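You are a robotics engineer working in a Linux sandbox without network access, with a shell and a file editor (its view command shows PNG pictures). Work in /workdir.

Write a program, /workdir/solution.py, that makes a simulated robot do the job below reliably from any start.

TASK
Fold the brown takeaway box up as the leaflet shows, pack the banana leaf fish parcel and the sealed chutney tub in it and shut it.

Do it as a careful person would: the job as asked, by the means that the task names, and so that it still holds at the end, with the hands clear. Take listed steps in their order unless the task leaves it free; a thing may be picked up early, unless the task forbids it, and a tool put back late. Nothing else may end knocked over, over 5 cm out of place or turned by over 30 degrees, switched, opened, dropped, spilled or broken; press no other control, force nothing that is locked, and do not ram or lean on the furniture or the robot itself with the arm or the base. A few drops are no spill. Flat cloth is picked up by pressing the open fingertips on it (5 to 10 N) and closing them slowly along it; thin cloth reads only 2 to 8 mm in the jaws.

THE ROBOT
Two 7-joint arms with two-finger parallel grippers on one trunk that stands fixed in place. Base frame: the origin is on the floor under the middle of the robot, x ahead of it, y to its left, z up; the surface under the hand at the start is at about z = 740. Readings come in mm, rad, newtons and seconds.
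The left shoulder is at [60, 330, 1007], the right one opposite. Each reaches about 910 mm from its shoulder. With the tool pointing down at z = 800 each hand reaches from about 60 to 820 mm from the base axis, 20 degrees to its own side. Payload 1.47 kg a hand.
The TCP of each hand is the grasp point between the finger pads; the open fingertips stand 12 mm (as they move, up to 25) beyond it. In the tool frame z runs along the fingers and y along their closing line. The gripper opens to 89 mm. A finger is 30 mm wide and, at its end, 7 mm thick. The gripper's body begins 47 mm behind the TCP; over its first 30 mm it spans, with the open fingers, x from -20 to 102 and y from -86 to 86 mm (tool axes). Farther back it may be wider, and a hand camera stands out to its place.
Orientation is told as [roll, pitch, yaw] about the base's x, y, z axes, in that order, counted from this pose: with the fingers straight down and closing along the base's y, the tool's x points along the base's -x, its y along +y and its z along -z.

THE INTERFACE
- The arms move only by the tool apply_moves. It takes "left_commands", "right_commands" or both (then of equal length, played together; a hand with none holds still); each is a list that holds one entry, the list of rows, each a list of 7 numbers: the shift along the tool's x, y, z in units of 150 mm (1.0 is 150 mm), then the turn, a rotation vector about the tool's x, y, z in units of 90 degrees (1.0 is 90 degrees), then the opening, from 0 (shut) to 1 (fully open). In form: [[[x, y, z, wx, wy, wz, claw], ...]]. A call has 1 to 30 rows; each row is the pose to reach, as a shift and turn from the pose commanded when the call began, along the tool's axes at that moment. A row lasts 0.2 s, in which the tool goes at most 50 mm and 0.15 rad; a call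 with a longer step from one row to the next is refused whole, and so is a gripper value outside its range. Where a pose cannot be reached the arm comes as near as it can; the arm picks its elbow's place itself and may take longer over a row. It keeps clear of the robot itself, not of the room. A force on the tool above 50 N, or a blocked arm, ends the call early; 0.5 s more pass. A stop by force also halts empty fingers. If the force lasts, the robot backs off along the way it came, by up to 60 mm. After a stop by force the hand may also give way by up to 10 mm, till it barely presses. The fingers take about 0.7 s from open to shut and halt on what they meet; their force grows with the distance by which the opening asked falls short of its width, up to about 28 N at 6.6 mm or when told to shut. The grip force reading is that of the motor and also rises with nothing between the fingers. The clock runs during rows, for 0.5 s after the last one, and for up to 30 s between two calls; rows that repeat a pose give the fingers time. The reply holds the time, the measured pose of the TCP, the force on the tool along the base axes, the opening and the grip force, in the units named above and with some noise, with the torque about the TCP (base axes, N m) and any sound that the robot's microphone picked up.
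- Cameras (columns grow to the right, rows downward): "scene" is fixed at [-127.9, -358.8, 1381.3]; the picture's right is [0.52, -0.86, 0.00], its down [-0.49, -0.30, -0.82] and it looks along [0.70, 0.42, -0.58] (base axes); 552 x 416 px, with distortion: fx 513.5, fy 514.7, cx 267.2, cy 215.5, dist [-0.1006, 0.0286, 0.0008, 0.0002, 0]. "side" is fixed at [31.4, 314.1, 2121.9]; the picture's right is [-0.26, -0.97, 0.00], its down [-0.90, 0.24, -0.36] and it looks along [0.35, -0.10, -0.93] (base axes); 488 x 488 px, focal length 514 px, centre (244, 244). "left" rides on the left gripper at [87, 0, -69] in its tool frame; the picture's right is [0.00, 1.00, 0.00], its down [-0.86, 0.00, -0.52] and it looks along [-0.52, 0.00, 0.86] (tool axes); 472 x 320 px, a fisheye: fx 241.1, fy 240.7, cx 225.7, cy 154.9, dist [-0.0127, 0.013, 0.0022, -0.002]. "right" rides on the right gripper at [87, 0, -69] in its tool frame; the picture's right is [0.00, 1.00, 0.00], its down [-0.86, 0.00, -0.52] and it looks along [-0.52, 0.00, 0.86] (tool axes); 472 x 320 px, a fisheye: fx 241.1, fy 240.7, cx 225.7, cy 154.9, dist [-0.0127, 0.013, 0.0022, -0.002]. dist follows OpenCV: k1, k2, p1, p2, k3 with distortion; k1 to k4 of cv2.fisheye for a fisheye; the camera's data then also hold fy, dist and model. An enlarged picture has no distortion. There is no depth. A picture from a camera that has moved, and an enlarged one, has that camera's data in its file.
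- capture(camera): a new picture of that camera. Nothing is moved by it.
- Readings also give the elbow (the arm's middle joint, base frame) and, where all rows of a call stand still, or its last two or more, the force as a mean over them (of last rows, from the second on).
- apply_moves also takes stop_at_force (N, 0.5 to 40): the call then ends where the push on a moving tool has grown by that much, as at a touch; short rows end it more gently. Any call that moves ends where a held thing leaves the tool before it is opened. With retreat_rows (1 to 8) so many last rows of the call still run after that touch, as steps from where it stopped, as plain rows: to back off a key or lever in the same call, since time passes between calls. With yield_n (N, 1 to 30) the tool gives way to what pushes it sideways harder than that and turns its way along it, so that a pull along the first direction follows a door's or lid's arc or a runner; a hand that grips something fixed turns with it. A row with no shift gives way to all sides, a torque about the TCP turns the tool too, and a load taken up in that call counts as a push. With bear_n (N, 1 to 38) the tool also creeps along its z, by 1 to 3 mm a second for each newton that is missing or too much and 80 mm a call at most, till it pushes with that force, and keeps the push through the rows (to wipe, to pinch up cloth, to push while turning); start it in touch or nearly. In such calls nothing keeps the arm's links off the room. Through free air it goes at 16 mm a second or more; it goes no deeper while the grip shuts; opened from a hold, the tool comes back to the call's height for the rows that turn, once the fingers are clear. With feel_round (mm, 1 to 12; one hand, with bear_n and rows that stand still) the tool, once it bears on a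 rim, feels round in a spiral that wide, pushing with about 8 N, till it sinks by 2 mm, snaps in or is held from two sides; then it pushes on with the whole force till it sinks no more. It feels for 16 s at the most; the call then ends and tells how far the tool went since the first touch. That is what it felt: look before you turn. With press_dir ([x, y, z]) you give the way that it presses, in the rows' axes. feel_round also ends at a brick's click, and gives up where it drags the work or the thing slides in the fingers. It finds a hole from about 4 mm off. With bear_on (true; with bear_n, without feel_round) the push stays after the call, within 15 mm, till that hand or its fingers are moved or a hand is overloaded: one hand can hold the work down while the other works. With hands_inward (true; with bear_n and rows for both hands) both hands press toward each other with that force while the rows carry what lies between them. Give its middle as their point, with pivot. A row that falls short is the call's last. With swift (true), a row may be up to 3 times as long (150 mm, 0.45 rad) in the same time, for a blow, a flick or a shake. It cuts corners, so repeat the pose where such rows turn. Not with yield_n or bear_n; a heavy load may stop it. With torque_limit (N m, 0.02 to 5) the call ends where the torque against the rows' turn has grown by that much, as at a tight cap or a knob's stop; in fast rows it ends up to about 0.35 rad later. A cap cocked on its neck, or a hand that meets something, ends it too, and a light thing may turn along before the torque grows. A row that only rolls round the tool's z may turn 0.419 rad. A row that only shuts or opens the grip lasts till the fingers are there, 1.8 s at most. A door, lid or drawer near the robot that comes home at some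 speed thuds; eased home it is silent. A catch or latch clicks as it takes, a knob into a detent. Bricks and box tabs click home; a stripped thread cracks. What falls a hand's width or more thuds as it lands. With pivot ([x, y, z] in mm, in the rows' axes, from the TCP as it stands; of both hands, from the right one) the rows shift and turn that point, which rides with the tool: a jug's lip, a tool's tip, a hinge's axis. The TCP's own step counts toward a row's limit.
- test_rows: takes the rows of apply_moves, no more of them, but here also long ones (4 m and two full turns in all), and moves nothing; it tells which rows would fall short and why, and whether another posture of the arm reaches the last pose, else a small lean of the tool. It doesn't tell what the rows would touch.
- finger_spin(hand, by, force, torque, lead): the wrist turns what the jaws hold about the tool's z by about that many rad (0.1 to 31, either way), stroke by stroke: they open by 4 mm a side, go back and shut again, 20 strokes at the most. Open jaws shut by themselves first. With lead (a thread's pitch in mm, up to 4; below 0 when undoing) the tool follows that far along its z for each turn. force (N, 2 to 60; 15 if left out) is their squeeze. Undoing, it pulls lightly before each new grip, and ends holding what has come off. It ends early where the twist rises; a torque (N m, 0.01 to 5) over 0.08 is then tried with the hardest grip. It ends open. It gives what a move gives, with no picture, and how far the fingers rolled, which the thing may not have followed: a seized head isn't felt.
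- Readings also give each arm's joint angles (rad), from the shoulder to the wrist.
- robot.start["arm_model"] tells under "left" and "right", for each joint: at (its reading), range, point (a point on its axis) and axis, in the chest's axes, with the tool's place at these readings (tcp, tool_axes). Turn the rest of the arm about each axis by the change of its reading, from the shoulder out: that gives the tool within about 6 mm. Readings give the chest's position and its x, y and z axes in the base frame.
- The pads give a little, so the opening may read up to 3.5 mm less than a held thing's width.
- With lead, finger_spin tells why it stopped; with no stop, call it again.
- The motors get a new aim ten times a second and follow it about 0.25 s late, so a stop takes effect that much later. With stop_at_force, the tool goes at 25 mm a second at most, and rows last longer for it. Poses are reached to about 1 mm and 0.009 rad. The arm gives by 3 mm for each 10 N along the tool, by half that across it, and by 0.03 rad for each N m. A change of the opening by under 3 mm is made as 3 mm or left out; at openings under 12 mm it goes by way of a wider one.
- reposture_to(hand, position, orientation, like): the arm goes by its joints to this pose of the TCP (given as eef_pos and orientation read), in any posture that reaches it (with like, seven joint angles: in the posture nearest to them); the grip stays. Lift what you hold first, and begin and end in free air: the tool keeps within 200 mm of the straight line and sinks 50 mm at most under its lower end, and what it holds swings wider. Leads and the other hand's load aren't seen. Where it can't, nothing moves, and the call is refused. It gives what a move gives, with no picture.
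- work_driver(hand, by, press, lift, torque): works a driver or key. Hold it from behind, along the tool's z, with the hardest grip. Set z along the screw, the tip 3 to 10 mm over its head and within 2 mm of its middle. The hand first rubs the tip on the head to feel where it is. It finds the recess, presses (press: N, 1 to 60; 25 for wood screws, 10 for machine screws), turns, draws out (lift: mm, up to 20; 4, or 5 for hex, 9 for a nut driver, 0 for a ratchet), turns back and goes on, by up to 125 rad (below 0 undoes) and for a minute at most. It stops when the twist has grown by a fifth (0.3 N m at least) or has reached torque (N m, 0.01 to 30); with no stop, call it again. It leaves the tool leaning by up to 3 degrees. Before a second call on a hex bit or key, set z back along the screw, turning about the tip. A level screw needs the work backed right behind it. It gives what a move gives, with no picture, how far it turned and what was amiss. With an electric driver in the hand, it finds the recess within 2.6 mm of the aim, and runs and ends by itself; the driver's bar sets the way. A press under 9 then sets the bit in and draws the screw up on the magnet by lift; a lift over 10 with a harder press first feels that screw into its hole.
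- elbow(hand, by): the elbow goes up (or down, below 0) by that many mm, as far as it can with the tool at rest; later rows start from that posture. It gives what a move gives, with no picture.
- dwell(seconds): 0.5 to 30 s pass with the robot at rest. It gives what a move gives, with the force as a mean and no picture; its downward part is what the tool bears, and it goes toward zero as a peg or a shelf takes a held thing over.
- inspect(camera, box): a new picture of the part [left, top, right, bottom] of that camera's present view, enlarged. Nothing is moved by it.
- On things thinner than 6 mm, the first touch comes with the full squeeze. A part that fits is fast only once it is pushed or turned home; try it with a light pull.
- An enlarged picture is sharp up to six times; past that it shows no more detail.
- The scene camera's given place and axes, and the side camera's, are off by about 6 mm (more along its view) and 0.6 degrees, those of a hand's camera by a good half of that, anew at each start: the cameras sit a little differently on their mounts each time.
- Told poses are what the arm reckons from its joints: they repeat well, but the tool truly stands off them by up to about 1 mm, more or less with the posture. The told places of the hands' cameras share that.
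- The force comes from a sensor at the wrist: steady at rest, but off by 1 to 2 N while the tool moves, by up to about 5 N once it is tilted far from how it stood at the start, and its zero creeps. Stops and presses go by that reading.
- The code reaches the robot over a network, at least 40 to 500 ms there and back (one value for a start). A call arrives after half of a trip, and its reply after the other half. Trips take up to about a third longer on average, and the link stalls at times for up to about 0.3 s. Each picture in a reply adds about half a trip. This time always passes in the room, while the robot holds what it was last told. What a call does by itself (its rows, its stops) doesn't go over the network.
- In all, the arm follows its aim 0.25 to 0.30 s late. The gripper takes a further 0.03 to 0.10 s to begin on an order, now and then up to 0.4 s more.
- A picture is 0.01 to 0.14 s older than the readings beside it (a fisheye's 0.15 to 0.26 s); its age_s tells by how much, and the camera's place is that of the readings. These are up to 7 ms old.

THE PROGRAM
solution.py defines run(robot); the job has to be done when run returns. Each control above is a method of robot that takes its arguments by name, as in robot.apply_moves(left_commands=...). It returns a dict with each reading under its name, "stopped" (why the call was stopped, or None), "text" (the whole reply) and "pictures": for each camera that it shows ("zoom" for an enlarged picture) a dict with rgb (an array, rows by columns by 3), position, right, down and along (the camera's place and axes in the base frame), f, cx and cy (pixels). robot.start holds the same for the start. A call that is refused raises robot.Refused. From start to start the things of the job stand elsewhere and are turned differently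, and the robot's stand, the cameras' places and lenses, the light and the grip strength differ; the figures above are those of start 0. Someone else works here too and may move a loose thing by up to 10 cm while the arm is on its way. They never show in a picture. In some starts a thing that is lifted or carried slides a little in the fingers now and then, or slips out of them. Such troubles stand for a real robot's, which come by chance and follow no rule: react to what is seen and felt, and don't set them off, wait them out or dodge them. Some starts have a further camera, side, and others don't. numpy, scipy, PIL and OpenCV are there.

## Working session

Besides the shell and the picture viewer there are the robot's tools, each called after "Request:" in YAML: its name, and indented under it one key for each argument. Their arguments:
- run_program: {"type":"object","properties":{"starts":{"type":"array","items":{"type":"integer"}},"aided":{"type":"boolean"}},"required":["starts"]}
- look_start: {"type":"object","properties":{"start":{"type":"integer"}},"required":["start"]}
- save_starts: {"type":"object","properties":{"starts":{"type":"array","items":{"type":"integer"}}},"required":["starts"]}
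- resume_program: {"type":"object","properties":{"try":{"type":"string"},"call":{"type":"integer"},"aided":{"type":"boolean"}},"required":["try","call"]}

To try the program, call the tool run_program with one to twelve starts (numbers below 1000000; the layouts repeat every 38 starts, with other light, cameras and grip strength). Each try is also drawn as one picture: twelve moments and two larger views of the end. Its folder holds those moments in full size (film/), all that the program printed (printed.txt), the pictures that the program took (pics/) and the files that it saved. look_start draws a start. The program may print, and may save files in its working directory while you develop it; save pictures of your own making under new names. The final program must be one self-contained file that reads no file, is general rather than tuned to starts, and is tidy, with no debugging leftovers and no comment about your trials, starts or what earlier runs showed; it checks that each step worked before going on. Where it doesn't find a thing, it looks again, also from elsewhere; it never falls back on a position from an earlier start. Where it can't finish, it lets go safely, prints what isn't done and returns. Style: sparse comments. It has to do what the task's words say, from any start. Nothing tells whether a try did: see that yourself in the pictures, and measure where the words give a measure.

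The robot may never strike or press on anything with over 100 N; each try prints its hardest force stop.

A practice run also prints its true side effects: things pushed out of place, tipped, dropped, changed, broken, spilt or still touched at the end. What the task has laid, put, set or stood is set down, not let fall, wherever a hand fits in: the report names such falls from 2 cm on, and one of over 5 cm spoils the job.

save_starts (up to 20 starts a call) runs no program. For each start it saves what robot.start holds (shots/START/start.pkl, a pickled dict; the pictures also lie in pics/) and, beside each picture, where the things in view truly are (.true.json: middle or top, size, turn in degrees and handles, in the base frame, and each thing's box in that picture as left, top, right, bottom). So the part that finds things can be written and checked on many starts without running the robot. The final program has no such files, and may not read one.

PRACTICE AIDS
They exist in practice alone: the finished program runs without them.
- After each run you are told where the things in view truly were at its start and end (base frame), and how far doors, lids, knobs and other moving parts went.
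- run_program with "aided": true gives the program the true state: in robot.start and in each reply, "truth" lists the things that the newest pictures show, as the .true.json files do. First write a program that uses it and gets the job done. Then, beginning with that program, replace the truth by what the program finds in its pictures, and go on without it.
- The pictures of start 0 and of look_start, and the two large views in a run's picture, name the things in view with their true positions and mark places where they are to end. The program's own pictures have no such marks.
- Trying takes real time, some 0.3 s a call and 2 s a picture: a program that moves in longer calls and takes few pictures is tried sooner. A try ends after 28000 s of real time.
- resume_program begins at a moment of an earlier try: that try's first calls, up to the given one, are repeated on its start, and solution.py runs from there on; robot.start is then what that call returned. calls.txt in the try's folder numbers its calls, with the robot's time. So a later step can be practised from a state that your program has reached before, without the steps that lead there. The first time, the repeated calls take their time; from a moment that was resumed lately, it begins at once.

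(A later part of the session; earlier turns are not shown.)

```bash
cd /workdir; cat src/vision.py
```

```text
CARD = 2.9
FRONT_HALF = [(0, -192), (95, -192), (95, -142), (149, -142), (149, 141)]
LID_HALF = [(95, 143), (110, 151), (127, 173), (136, 189), (136, 277), (94, 293), (89, 300),
            (78, 342), (0, 342)]
TRAY_HALF = [(0, -88), (100.5, -88), (100.5, 88)]


def mirrored(half):
    half = np.array(half, float)
    return np.vstack([half, half[::-1] * (-1, 1)])


def both_sides(edges):
    return edges + [((-b[0], b[1]), (-a[0], a[1]), z) for a, b, z in edges]


# Straight stretches of the outline, anticlockwise, each with its height.
LID_EDGES = both_sides([((136, 194), (136, 272), CARD), ((131, 279), (100, 291), CARD),
                        ((87.3, 305), (79, 337), CARD), ((72, 341.8), (0, 341.8), CARD)])
FRONT_EDGES = both_sides([((0, -192.2), (30, -192.2), CARD), ((95, -187), (95, -150), CARD)])
SIDE_EDGES = both_sides([((149, -76), (149, 76), CARD)])
WALL_EDGES = both_sides([((0, -88), (88, -88), 53), ((100.5, -70), (100.5, 70), 51)])

# What the box looks like at each stage: its footprint and the edges that can be trusted.
SHAPES = {
    'flat': (mirrored(FRONT_HALF + LID_HALF), SIDE_EDGES + FRONT_EDGES + LID_EDGES),
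    'sides': (mirrored(FRONT_HALF[:3] + [(101, -141), (101, 141)] + LID_HALF),
              FRONT_EDGES + LID_EDGES),
    'tray': (mirrored(TRAY_HALF + LID_HALF), WALL_EDGES + LID_EDGES),
    'open': (mirrored(TRAY_HALF + [(105, 270), (0, 270)]), WALL_EDGES),
    'shut': (mirrored(TRAY_HALF + [(0, 88)]), WALL_EDGES + [((88, 88), (-88, 88), 53)]),
}


class Grid:
    """A raster of the table top."""

    def __init__(self, cell, x=(100, 1100), y=(-650, 700)):
        self.cell, self.corner = cell, vec(x[0], y[0])
        self.x, self.y = np.meshgrid(np.arange(*x, cell), np.arange(*y, cell), indexing='ij')

    def points(self, height=0):
        return np.dstack([self.x, self.y, np.full(self.x.shape, TABLE + height)])

    def index(self, xy):
        return (np.asarray(xy)[..., :2] - self.corner) / self.cell

    def fill(self, polygon):
        mask = np.zeros(self.x.shape, np.uint8)
        cv2.fillPoly(mask, [np.int32(self.index(polygon)[:, ::-1] * 16)], 1, shift=4)
        return mask > 0

    def distance(self, mask):
        """Signed distance to the mask, below zero inside it."""
        return self.cell * (ndimage.distance_transform_edt(~mask)
                            - ndimage.distance_transform_edt(mask))

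    def read(self, image, xy):
        return ndimage.map_coordinates(image, np.moveaxis(self.index(xy), -1, 0), order=1,
                                       mode='nearest')


class Shot:
    """A hand camera's picture. fix is the camera's shift and turn on its mount."""

    def __init__(self, picture, tool, width, fix):
        self.camera, self.fix = picture, fix
        self.position = np.array(picture['position'])
        self.axes = np.array([picture[k] for k in ('right', 'down', 'along')]).T
        smooth = cv2.GaussianBlur(picture['rgb'].astype(np.float32), (0, 0), 0.7)
        red, green, blue = np.moveaxis(np.log(smooth + 4), 2, 0)
        self.clear = self.unhidden(tool, width)
        light, warmth = (red + green + blue) / 3, red - blue
        # Colours are logarithms, counted from the table top: the most of what is bright and pale.
        table = self.clear & (light > np.percentile(light[self.clear], 90) - 0.35)
        table &= warmth < np.percentile(warmth[table], 20) + 0.17
        self.light, self.warmth, self.green = (
            c - np.median(c[table]) for c in (light, warmth, green - red))

    def unhidden(self, tool, width):
        mask = np.zeros(self.light.shape, np.uint8)
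        end = tip_length(width)
        blocks = [((-17, 17), (width / 2 - 2, width / 2 + 14), (end - 46, end + 1)),
                  ((-14, 14), (width / 4 + 8, width / 2 + 26), (-60, end - 40)),
                  ((-22, 22), (-55, 55), (-66, -46))]
        for block in blocks:
            cloud = np.stack(np.meshgrid(*(np.linspace(*r, 5) for r in block)), -1).reshape(-1, 3)
            for side in (-1, 1):
                pixels = self.project(tool[0] + (cloud * (1, side, 1)) @ tool[1].T)
                cv2.fillConvexPoly(mask, cv2.convexHull(np.int32(pixels)), 1)
        v, u = np.indices(mask.shape)
        c = self.camera
        return (mask == 0) & (np.hypot(u - c['cx'], v - c['cy']) < c['f'])

    def project(self, points, fix=None):
        c, fix = self.camera, self.fix if fix is None else fix
        d = ((points - self.position) @ self.axes - fix[:3]) @ rot(np.radians(fix[3:]))
        across = norm(d[..., :2], axis=-1) + 1e-9
        t = np.minimum(np.arctan2(across, d[..., 2]), 1.4)
        t = t * np.polyval([*c['dist'][::-1], 1], t * t)
        return d[..., :2] * (t / across)[..., None] * (c['f'], c['fy']) + (c['cx'], c['cy'])

    @staticmethod
    def read(image, pixels):
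        return ndimage.map_coordinates(np.float32(image), np.moveaxis(pixels, -1, 0)[::-1], order=1)

    def plan(self, grid, height=0):
        """The picture laid on a level plane: where it shows that, then light, warmth and green."""
        pixels = self.project(grid.points(height))
        seen = self.read(self.clear, pixels) > 0.99
        return seen, *(self.read(c, pixels) for c in (self.light, self.warmth, self.green))


def rough_pose(shots, shape, yaws):
    """Slides the footprint over what is card brown; returns the best frame and its match."""
    grid = Grid(8)
    brown = count = 0
    for shot in shots:
        seen, light, warmth, _ = shot.plan(grid)
        card = (warmth > 0.18) & (warmth < 0.7)
        seen &= light > -0.9
        brown, count = brown + seen * np.where(card, 1.0, -1.0), count + seen
    brown = np.float32(brown / np.maximum(count, 1))
    patch, best = Grid(8, (-400, 401), (-400, 401)), (-np.inf, None)
    for yaw in yaws:
        inside = patch.fill(SHAPES[shape][0] @ rot_z(yaw)[:2, :2].T)
        kernel = np.float32(2.0 * inside - ndimage.binary_dilation(inside, iterations=4))
        score = cv2.filter2D(brown, -1, kernel, borderType=cv2.BORDER_CONSTANT)
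        score /= np.abs(kernel).sum()
        i = np.unravel_index(score.argmax(), score.shape)
        if score[i] > best[0]:
            best = score[i], Frame(grid.x[i], grid.y[i], wrap(yaw))
    return best[::-1]


def edge_matches(shot, frame, edges, reach):
    """For points on the edges, where the picture goes over from card to table."""
    points, along = [], []
    for a, b, z in edges:
        a, b = vec(*a, 0), vec(*b, 0)
        d = (b - a) / norm(b - a)
        outside = (frame.local(shot.position) - a) @ (d[1], -d[0], 0) > 0
        run = np.linspace(a, b, int(norm(b - a) / 5) + 2) + (0, 0, 0 if outside else z)
        points += list(run)
        along += [d] * len(run)
    points, along = np.array(points), np.array(along)
    pixels = shot.project(frame.world(points))
    tangent = shot.project(frame.world(points + along)) - pixels
    normal = tangent[:, ::-1] * (-1, 1) / norm(tangent, axis=1)[:, None]
    offsets = np.arange(-reach - 4, reach + 4.1, 0.5)
    line = pixels[:, None] + offsets[:, None] * normal[:, None]
    warmth, light = shot.read(shot.warmth, line), shot.read(shot.light, line)
    fall = -ndimage.gaussian_filter1d(warmth, 2, axis=1, order=1)
    i, k = np.arange(len(line)), fall[:, 8:-8].argmax(axis=1) + 8
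    before, peak, after = (fall[i, k + j] for j in (-1, 0, 1))
    shift = np.clip((after - before) / np.maximum(4 * peak - 2 * (before + after), 1e-6), -1, 1)
    found = pixels + (offsets[k] + shift / 2)[:, None] * normal
    step = warmth[i, k - 7] - warmth[i, k + 7]
    visible = shot.read(shot.clear, line).min(axis=1) > 0.99
    good = visible & (step > 0.16) & (step < 0.7) & (light[i, k + 7] > light[i, k - 7] - 0.4)
    return points[good], found[good], normal[good], along[good, :2]


def fit_pose(shots, frame, edges, calibrate=False):
    """Fits the edges to the pictures, and with calibrate the camera's fix too.

    Returns the frame and the number of edge points that pin its weakest direction.
    """
    x = np.r_[frame.pose, shots[0].fix][:9 if calibrate else 3]
    for reach in (16, 8, 4, 3):
        matches = [edge_matches(s, Frame(*x[:3]), edges, reach) for s in shots]
        ways = np.vstack([m[3] for m in matches])
        if len(ways) < 20:
            return frame, 0

        def misses(x):
            pose, fix = Frame(*x[:3]), x[3:] if calibrate else None
            return np.concatenate([((s.project(pose.world(p), fix) - found) * n).sum(axis=1)
                                   for s, (p, found, n, _) in zip(shots, matches)])

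        x = least_squares(lambda x: np.r_[misses(x), x[3:6] / 4, x[6:] / 0.4], x,
                          loss='cauchy', f_scale=reach / 4).x
        if calibrate:
            for shot in shots:
                shot.fix = x[3:]
    ways = ways[np.abs(misses(x)) < 1.2]
    return Frame(*x[:3]), np.linalg.eigvalsh(ways.T @ ways)[0]


def leaf_green(light, warmth, green):
    return (2 * green + warmth > 0.2) & (green > 0.04) & (light > -1.8)


def find_parcel(shot, grid):
    """The middle of the green block and the bearing of its width, or None."""
    seen, *colours = shot.plan(grid, 28)
    leaf = ndimage.binary_opening(seen & leaf_green(*colours))
    leaf = grid.distance(grid.distance(leaf) < 7) < -7
    labels, count = ndimage.label(ndimage.binary_opening(leaf, iterations=3))
    if not count:
        return None
    leaf = labels == np.bincount(labels[labels > 0]).argmax()
    centre, size, angle = cv2.minAreaRect(np.float32(np.c_[grid.x[leaf], grid.y[leaf]]))
    if not (75 < max(size) < 140 and 22 < min(size) < 80):
        return None
    angle += 90 * (size[0] > size[1])
    # Seen aslant, the sides and their mirror image widen the block toward the camera.
    centre = vec(*centre)
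    for way, extra in ((angle, min(size) - 52), (angle + 90, max(size) - 100)):
        way = vec(cos(way), sin(way))
        centre += way * np.clip((centre - shot.position[:2]) @ way / 50, -1, 1) * max(extra, 0) / 2
    return centre, angle


def find_tub(shot, grid):
    """The middle of the tub's pale round lid, or None."""
    seen, light, warmth, _ = shot.plan(grid, 35)
    gx, gy = (ndimage.gaussian_filter(light, 1, order=o) / grid.cell for o in ((1, 0), (0, 1)))
    power = gx ** 2 + gy ** 2 + 0.008 ** 2
    patch = Grid(grid.cell, (-32, 33), (-32, 33))
    radius = np.hypot(patch.x, patch.y) + 1e-6
    nx, ny = patch.x / radius, patch.y / radius
    ring, disc = np.exp(-((radius - 25.5) / 2) ** 2), radius < 17

    def mean(image, weight, factor=1):
        return cv2.filter2D(np.float32(image), -1, np.float32(weight * factor / weight.sum()))

    score = (mean(seen * gx * gx / power, ring, nx * nx - ny * ny / 2)
             + mean(seen * gy * gy / power, ring, ny * ny - nx * nx / 2)
             + mean(seen * gx * gy / power, ring, 3 * nx * ny))
    plain = seen & (power < 0.018 ** 2) & (warmth < 0.22) & (light > -1.1)
    score *= mean(plain, disc) ** 2
    i = np.unravel_index(score.argmax(), score.shape)
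    return (vec(grid.x[i], grid.y[i]), None) if score[i] > 0.4 else None
```

```bash
cd /workdir; cat src/room.py src/plan.py src/x_survey.py src/tv.py; cat /tmp/t.py
```

```text
class Room:
    """Where the table's near edge is, and how far any spot is from the things around."""

    def __init__(self, shots, frame, shape):
        grid = self.grid = Grid(4)
        own = grid.distance(grid.fill(frame.world(flat_points(SHAPES[shape][0])))) < 9
        plans = [shot.plan(grid) for shot in shots]
        self.edge = self.near_edge(plans, own)
        votes = count = leaf = 0
        for shot, (seen, *colours) in zip(shots, plans):
            offset = grid.points() - shot.position
            seen = seen & (norm(offset[..., :2], axis=2) < -1.7 * offset[..., 2])
            seen &= grid.x > self.edge + 12
            sharp = ((ndimage.gaussian_gradient_magnitude(shot.light, 1) > 0.035)
                     | (ndimage.gaussian_gradient_magnitude(shot.warmth, 1) > 0.022))
            sharp = (shot.read(sharp, shot.project(grid.points())) > 0.5) & seen & ~own
            votes, count = votes + seen * self.solid(sharp), count + seen
            leaf = leaf + seen * leaf_green(*colours)
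        things = (votes >= 0.5 * count) & (grid.x > self.edge + 12) & ~own
        things = ndimage.binary_opening(things, iterations=2)
        leaf = ndimage.binary_opening(things & (leaf >= np.maximum(0.5 * count, 1)), iterations=2)
        tray = grid.distance(leaf) < 130 if leaf.any() else leaf
        things |= grid.x < 140
        self.any, self.tall = grid.distance(things), grid.distance(things & ~tray & (grid.x > 140))

    def near_edge(self, plans, own):
        table = count = 0
        for seen, light, warmth, _ in plans:
            seen = seen & ~own & (np.abs(self.grid.y) < 400)
            pale = (light > -0.7) & (warmth < 0.2)
            table, count = table + (seen & pale).sum(axis=1), count + seen.sum(axis=1)
        share = (table + 0.5) / (count + 1)
        return self.grid.x[np.cumsum(share[:110] - 0.5).argmin(), 0] + 2

    def solid(self, sharp):
        labels, _ = ndimage.label(sharp, np.ones((3, 3)))
        sharp = sharp & (np.bincount(labels.ravel())[labels] > 12)
        grown = ndimage.binary_fill_holes(self.grid.distance(sharp) < 36)
        return self.grid.distance(grown) < -36


def flat_points(xy):
    return np.c_[xy, np.zeros(len(xy))]


REACH = 700
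LOCK = 14


def outline_points(shape, gap=25):
    corners = SHAPES[shape][0]
    return np.vstack([np.linspace(a, b, int(norm(b - a) / gap) + 1, endpoint=False)
                      for a, b in zip(corners, np.roll(corners, -1, axis=0))])


def spread(poses, points):
    """Box points in the base frame, for each of many poses."""
    x, y = np.array(points, float).T
    c, s = cos(poses[..., 2:]), sin(poses[..., 2:])
    return np.stack([poses[..., :1] + c * x - s * y, poses[..., 1:2] + s * x + c * y], -1)


def hand_slack(room, poses, hand, x, y, heading, touch=False):
    """How many mm are to spare around an upright hand at this box point."""
    stalk = vec(sin(heading), -cos(heading))
    tip, camera = np.moveaxis(spread(poses, [(x, y), (x, y) + 95 * stalk]), -2, 0)
    slack = [room.grid.read(room.tall, tip) - 60, room.grid.read(room.tall, camera) - 30,
             REACH - norm(tip - shoulder(hand), axis=-1), tip[..., 0] - 195,
             norm(tip - shoulder(hand), axis=-1) - 200]
    if touch:
        slack += [room.grid.read(room.any, tip) - 20, tip[..., 0] - room.edge - 12]
    return np.min(slack, axis=0)


def outline_slack(room, poses, shape):
    return room.grid.read(room.any, spread(poses, outline_points(shape))).min(axis=-1)


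STAGES = {
    'ears': ('sides', -30, [(h, -SIDE[h] * x, y, -90 * SIDE[h], touch) for h in SIDE
                            for x, y, touch in ((171, 0, True), (142, 95, False), (125, 135, False),
                                                (142, -95, False), (125, -135, False))]),
    'front': ('sides', 100, [('right', 15, -216, 0, True), ('left', -35, 50, -90, False)]),
    'lid': ('tray', 20, [('left', -158, 232, -90, True), ('right', 158, 232, 90, True),
                         ('left', -15, 364, 180, True), ('right', 55, -83, 90, False)]),
    'pack': ('open', 95, [('left', 0, 290, 180, False), ('right', 0, -135, 90, False)]),
}


def stage_slack(room, poses, stages):
    slack = []
    for stage in stages:
        shape, setback, hands = STAGES[stage]
        slack += [outline_slack(room, poses, shape), poses[..., 0] - room.edge - setback]
        slack += [hand_slack(room, poses, *hand) for hand in hands]
    return np.min(slack, axis=0)


def best_pose(room, frame, stages):
    """A pose near the present one with room for these stages, and what it has to spare."""
    poses = np.stack(np.meshgrid(np.arange(260, 640, 10.), np.arange(-120, 260, 10.),
                                 np.arange(-114, -65, 4.)), -1).reshape(-1, 3)
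    slack = stage_slack(room, poses, stages)
    merit = (np.minimum(slack, 25) - 0.5 * np.abs(poses[:, 2] + 90)
             - 0.03 * norm(poses[:, :2] - frame.pose[:2], axis=1) - 0.03 * np.abs(poses[:, 1] - 80))
    return Frame(*poses[merit.argmax()]), slack[merit.argmax()]


import pickle
def vw(x,y,z,yaw,back=10):
    return vec(x,y,TABLE+z), rot_z(yaw)@rot([0,np.radians(back),0])@DOWN, JAWS
def run(robot):
    r=Rig(robot); out=[]; T={}
    def shot(h):
        c=robot.capture(camera=h); out.append((h,c['pictures'][h],r.pose(h)))
        for t in c.get('truth') or []: T[t['name']]=t
    r.posture('right',vw(380,-230,400,0)); print(r.last['time'])
    r.posture('left',vw(380,230,400,0)); print(r.last['time'])
    r.wait(.5); shot('left'); shot('right')
    r.travel(left=vw(560,80,360,90),right=vw(480,-330,360,90)); print(r.last['time']); shot('left'); shot('right')
    r.travel(left=vw(500,170,360,270)); print(r.last['time']); shot('left')
    pickle.dump((out,T),open('survey.pkl','wb'))
import sys,pickle,time,glob; sys.path.insert(0,'/workdir/dev')
from cam import load,truth
for f in ('core','vision'): exec(open(f'/workdir/src/{f}.py').read())
np.set_printoptions(precision=2,suppress=True,linewidth=200)
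def tpose(T):
    b=T['brown takeaway box']; yaw=b['yaw']
    for n,k in (('lid',0),('back wall',0),('front wall',180)):
        n='brown takeaway box '+n
        if n in T:
            a=T[n]['axis']; y=np.degrees(np.arctan2(a[1],a[0]))+k; yaw=yaw+wrap(y-yaw); break
    return vec(*b['centre'][:2],yaw)
def survey(s):
    o,T=pickle.load(open(sorted(glob.glob(f'/workdir/runs/*_start{s}/survey.pkl'))[-1],'rb'))
    return {h:[Shot(c,p,JAWS,np.zeros(6)) for k,c,p in o if k==h] for h in SIDE},T
def startshot(s,h):
    S=load(s); r=Rotation.from_euler('xyz',S[h+'_orientation']).as_matrix()@DOWN
    return Shot(S['pictures'][h],(np.array(S[h+'_eef_pos']),r),JAWS,np.zeros(6))
import os
if os.path.exists('/workdir/src/local.pkl'): LOC=pickle.load(open('/workdir/src/local.pkl','rb'))
def tfine(T):
    N=[n for n in LOC if n in T]; W=np.array([T[n]['centre'] for n in N])[:,:2]; L=np.array([LOC[n] for n in N])
    return least_squares(lambda x:(Frame(*x).world(L)[:,:2]-W).ravel(),tpose(T)).x
src=open('/workdir/src/tv.py').read().replace("exec(open(f'/workdir/src/{f}.py').read())","exec(open(f'/workdir/src/{f}.py').read().replace('(vec(grid.x[i], grid.y[i]), None) if score[i] > 0.4 else None','(vec(grid.x[i], grid.y[i]), score[i], np.where(np.hypot(grid.x-grid.x[i],grid.y-grid.y[i])>15,score,0).max())'))")
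exec(src); np.set_printoptions(precision=1)
G=Grid(2,(300,800),(-560,400))
def test(tag,x,T):
    t=T.get('sealed chutney tub'); p=T.get('banana leaf fish parcel')
    if not t or not p: return
    a=find_parcel(x,G); b=find_tub(x,G); d=np.array(t['centre'])-x.position
    print(tag,'P',a and (a[0]-p['centre'][:2],round(float(wrap(2*(a[1]-p['yaw']))/2),1)),'T',b[0]-t['centre'][:2],'%.2f %.2f'%b[1:],'obl %d'%np.degrees(np.arctan2(norm(d[:2]),-d[2])),'vis',x.read(x.clear,x.project(np.array([t['centre']])))[0])
for s in (0,13,15):
    sh,T=survey(s)
    for x in sh['right']: test(s,x,T)
for s in range(38): test(s,startshot(s,'right'),truth(s))
```

```bash
cd /workdir/dev; cat ops2.py ops5.py ops3.py ops4.py
```

```text
def floor(b,h,x,y,st,**kw):
    b.do(h,[b.tip(x,y,z,st,**kw) for z in (6,3,1.5,0,-1,-2,-2)])
    z0=b.B.T@(b.pose(h)[0]-b.tip(x,y,0,st,**kw)[0]); print('   z0 %.1f'%z0[2],b.F(h)); return z0[2]
def side(b,h,sg,st,end=152,wait=8):
    z0=floor(b,h,sg*170,0,st)
    def P(th):
        r=50-I(th,[0,20,60],[9,9,6])
        return b.tip(sg*(99+r*cd(th)+1.45*sd(th)+16),0,z0+1.45+(r+I(th,[0,20,60],[9,6,0]))*sd(th)-1.45*cd(th)-.6*(th==0),st)
    b.do(h,[P(0),P(0)],step=4); b.rep(h,0)
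    b.do(h,[P(t) for t in np.linspace(5,end,24)]+[P(end)]); b.rep(h,end); b.note(b.r.dwell(seconds=wait))
    b.do(h,[P(125),b.tip(sg*120,0,60,st),b.tip(sg*120,0,90,st)])
def ear(b,h,sx,sy,st,end=148,a=-20,z=14,wait=8):
    def P(ph,d=1.5,z=z,r=44):
        n=A(cd(ph),sd(ph)); e=A(-sd(ph),cd(ph))
        c=e*r+n*(1.45-d)+A(16*np.clip(n[0]*4,-1,1),9*np.clip(n[1]*4,-1,1))
        return b.tip(sx*(99+c[0]),sy*(83.2+c[1]),z,st)
    b.do(h,[P(a-5,-14,90,30),P(a-5,-14,z,30)]+[P(t) for t in list(range(a,end,10))+[end]*2],step=25)
    assert norm(b.F(h))<8
    b.note(b.r.dwell(seconds=wait))
    b.do(h,[P(t) for t in (end-15,end-30,100,90,80)]+[P(80,-4),P(80,-6,90)])
def reset(b,h,sg,st):
    b.do(h,[b.tip(sg*135,0,90,st),b.tip(sg*135,0,30,st),b.tip(sg*120,0,30,st)]+[b.tip(sg*112,0,30,st)]*8+[b.tip(sg*130,0,30,st),b.tip(sg*130,0,90,st)],step=25)
def pair(b,h,X,near,far):
    d=A(*far)-near; m=(A(*far)+near)/2
    return b.tip(X,m[0],m[1],OUT[h],w=norm(d),tx=np.degrees(np.arctan2(d[1],d[0])))
def crank(b,h,X):
    st=0; z0=floor(b,h,X,-216,st)
    b.do(h,[b.tip(X,-198.5,z0-.6,st)]*2,step=4); b.rep(h,0); ref=b.at(h)[1]+191
    def P(th,c,dz=0): return b.tip(X,-86.6-(104.4-c)*cd(th)-1.45*sd(th)+ref,z0+max(3*(dz>0),(104.4-c)*sd(th)-dz),st)
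    b.do(h,[P(t,I(t,[0,15,30],[8,5.5,4.5])) for t in (1,2.5,4,6,9,12,15,18,21,24,27,30)]); b.note(b.r.dwell(seconds=4)); b.rep(h,30)
    b.do(h,[P(t,3) for t in (24,18,12)]+[b.tip(X,-216,16,st),b.tip(X,-216,z0+3,st)])
    b.do(h,[P(t,I(t,[8,20,33,48,70],[3,6,11,14,15]),10) for t in (7,7,10,13,16,20,24,28,33,38,43,48,55,62,70)],step=8); b.rep(h,70); b.pic(p=(0,-90,50),half=130)
    def Q(a,s,r=46):
        f=a+s
        return b.tip(X,-86.6-50*cd(a)-r*cd(f)-1.45*sd(f)+ref+I(f,[175,205],[0,24]),z0+1.45+50*sd(a)+r*sd(f)-1.45*cd(f),st)
    for seg in ([(58,50),(72,48),(88,46)],[(90,60),(90,75)],[(90,90),(90,102)],[(90,114),(90,126)],[(90,136),(90,145)]):
        b.do(h,[Q(*k) for k in seg],step=7); b.rep(h,seg[-1]); b.pic(p=(0,-90,50),half=130)
        assert norm(b.F(h))<22
    b.note(b.r.dwell(seconds=6))
    b.do(h,[Q(86,116),Q(80,90),Q(65,70),b.tip(X,-95,125,st)]); b.pic(p=(0,-90,50),half=130)
JC=A(.61,1.07,1.46,1.09,3.57,2.,0)*1e-6
def give(b,h):
    if not hasattr(b,'arms'): b.arms={k:Arm(b.r.start['arm_model'][k],A(0,0,1007)) for k in HANDS}
    p,R,J,_=b.arms[h].fk(b.last[h+'_joint angles']); r=R[:,2]*24.2
    J=J[:3]+np.cross(J[3:].T,r).T
    return (J*JC)@J.T+R@np.diag([.25,.25,.296])@R.T
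def push(b,h,wp,f,C=None):
    C=give(b,h) if C is None else C
    return (wp[0]-C@(b.B@A(*f)),)+wp[1:]
def hold(b,h,x,y,st,lat=(0,0),f=34):
    b.do(h,[b.tip(x,y,z,st) for z in (9,6,4,3,2,1.5,1.5)]); C=give(b,h)
    p,R=b.pose(h); off=b.cmd[h][0]-p+C@b.force(h); wp=(p+off,b.cmd[h][1],0)
    b.do(h,[push(b,h,wp,(0,0,f*.6),C)]+[push(b,h,wp,(*lat,f),C)]*2,step=4)
    b.holder=(h,b.pose(h)[0]); b.held=wp; print('hold',h,b.pose(h)[0]-p,b.F(h),off)
def unhold(b,z=90):
    h=b.holder[0]; b.c=b.c+b.B@b.shift(); b.holder=None; p=b.pose(h)[0]
    return [((b.cmd[h][0]+p)/2,),(p+A(0,0,1),),(p+A(0,0,8),),(p+A(0,0,z),)]
def fold(b,h,hinge,d,L,st,end,wait=8,f0=18):
    hinge=A(*hinge); d=A(*d)
    z0=floor(b,h,*(hinge+d*(L+22)),st); C=give(b,h); ref=0
    def P(th,fz=0):
        r=L-I(th,[0,45,70],[0,1,6]); fr=I(th,[0,42,65,85],[f0,f0,8,0]); ft=I(th,[0,12,90],[0,5.5,4.5])
        wp=b.tip(*(hinge+d*(r*cd(th)+1.45*sd(th)+16+ref)),z0+1.45+r*sd(th)-1.45*cd(th),st)
        return push(b,h,wp,(*(d*(fr*cd(th)+ft*sd(th))),fr*sd(th)-ft*cd(th)+fz),C)
    b.do(h,[push(b,h,b.tip(*(hinge+d*(L+16)),z0,st),(0,0,3),C),P(0,3),P(0,3)],step=3); b.rep(h,0)
    ref=(b.at(h)+b.shift()-A(*hinge,0))[:2]@d-L-16; print('   ref',ref)
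    for seg in ((0,3,6,10,14,18),(22,26,30,34),(38,42,46),(50,55,60),(65,70,78,86)):
        b.do(h,[P(t) for t in seg]); b.rep(h,seg[-1])
    b.do(h,[P(t) for t in np.arange(end,86,-7)[::-1]]+[P(end)]); b.rep(h,end); b.note(b.r.dwell(seconds=wait)); b.pic(p=(*hinge,20),half=120)
    def Q(th): return b.tip(*(hinge+d*((L-6)*cd(th)+1.45*sd(th)+16+ref)),z0+1.45+(L-6)*sd(th)-1.45*cd(th),st)
    b.do(h,[Q(end-20),Q(end-40),Q(end-65),Q(end-75),(Q(end-75)[0]+A(0,0,60),)])
def fold(b,h,hinge,d,L,st,end,wait=8,pre=9):
    hinge=A(*hinge); d=A(*d)
    z0=floor(b,h,*(hinge+d*(L+22)),st)
    def P(th):
        r=L-I(th,[0,20,60],[pre,pre,6])
        return b.tip(*(hinge+d*(r*cd(th)+1.45*sd(th)+16)),z0+1.45+(r+I(th,[0,20,60],[pre,pre-3,0]))*sd(th)-1.45*cd(th)-.6*(th==0),st)
    b.do(h,[P(0),P(0)],step=4); b.rep(h,0)
    b.do(h,[P(t) for t in np.linspace(5,end,24)]+[P(end)]); b.rep(h,end); b.note(b.r.dwell(seconds=wait)); b.pic(p=(*hinge,20),half=120)
    b.do(h,[P(end-30),P(end-55),b.tip(*(hinge+d*28),L+8,st),b.tip(*(hinge+d*28),90,st)])
def carry(b,h,c,yaw):
    st=OUT[h]
    b.do(h,b.over(h,0,-83,st,w=45)+[b.tip(0,-83,20,st,45)]); p=b.tip(0,-83,20,st,9)
    b.do(h,[(p[0],p[1],0)]*4); print('w',b.last[h+'_width'])
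    b.c=A(*c,740); b.yaw=yaw; b.B=rz(yaw); p=b.tip(0,-83,20,st,9)
    b.do(h,[(p[0],p[1],0)],step=15,astep=.06)
    b.do(h,[b.tip(0,-83,20,st,40)]*3+[b.tip(0,-83,100,st,40)])
def swing(b,h):
    st=0
    b.do(h,b.over(h,-94.4,215,st,110,36))
    def P(th,w,back=0,g=None):
        y,z=108.4,15; t=I(th,[0,88],[-35,45])
        p,R,k=b.tip(-94.4,86.6+y*cd(th)-z*sd(th),1.45+y*sd(th)+z*cd(th),st,w,tx=t)
        return (p-R[:,2]*back,R,k if g is None else g)
    b.do(h,[P(0,36,70),P(0,36)],step=20); b.do(h,[P(0,3,g=0)]*4); b.rep(h,0)
    b.do(h,[P(t,3,g=0) for t in (10,20,30,40,50,60,70,80,88)],step=10,astep=.08); b.rep(h,88)
    b.note(b.r.dwell(seconds=8))
    b.do(h,[P(t,3,g=0) for t in (80,70,60,50,42)],step=10,astep=.08); b.rep(h,42)
    b.do(h,[P(42,36)]*3+[P(42,36,60),b.tip(-94,120,220,0,36)])
def pack(b,h,name,X,Y,w0,ws):
    t=b.truth[name]; c=A(*t['centre'][:2],749); yaw=t['yaw']
    st=yaw-b.yaw
    st=min((st+180*k for k in range(-4,3)),key=lambda a:abs(a+230))
    q=b.B.T@(c-b.c); print(name,q,st)
    b.do(h,b.over(h,q[0],q[1],st,70,w0))
    b.do(h,[b.tip(q[0],q[1],q[2],st,w0)]*2,step=20); p=b.tip(*q,st,52)
    for w in ws:
        r=b.do(h,[(p[0],p[1],w/88.8)]*3); print('   ask',w,r[h+'_width'],r[h+'_grip_force'],b.F(h))
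    b.do(h,[(p[0]+A(0,0,k),) for k in (2,6,13,23,35,47,57,63,66)]); r=b.note(b.r.dwell(seconds=.5)); print('   load',r[h+'_ft_force'],r[h+'_width'],r[h+'_grip_force'])
    g=b.grip[h]; s2=-270
    b.do(h,[(a[0],a[1] if len(a)>1 else None,g) for a in b.over(h,X,Y,s2,75,52)],step=15)
    p=b.tip(X,Y,8,s2,52)
    b.do(h,[(p[0],p[1],g)]*2,step=10); b.rep(h,'down')
    b.do(h,[(p[0],p[1],64/88.8)]*3+[(p[0]+A(0,0,80),)])
```

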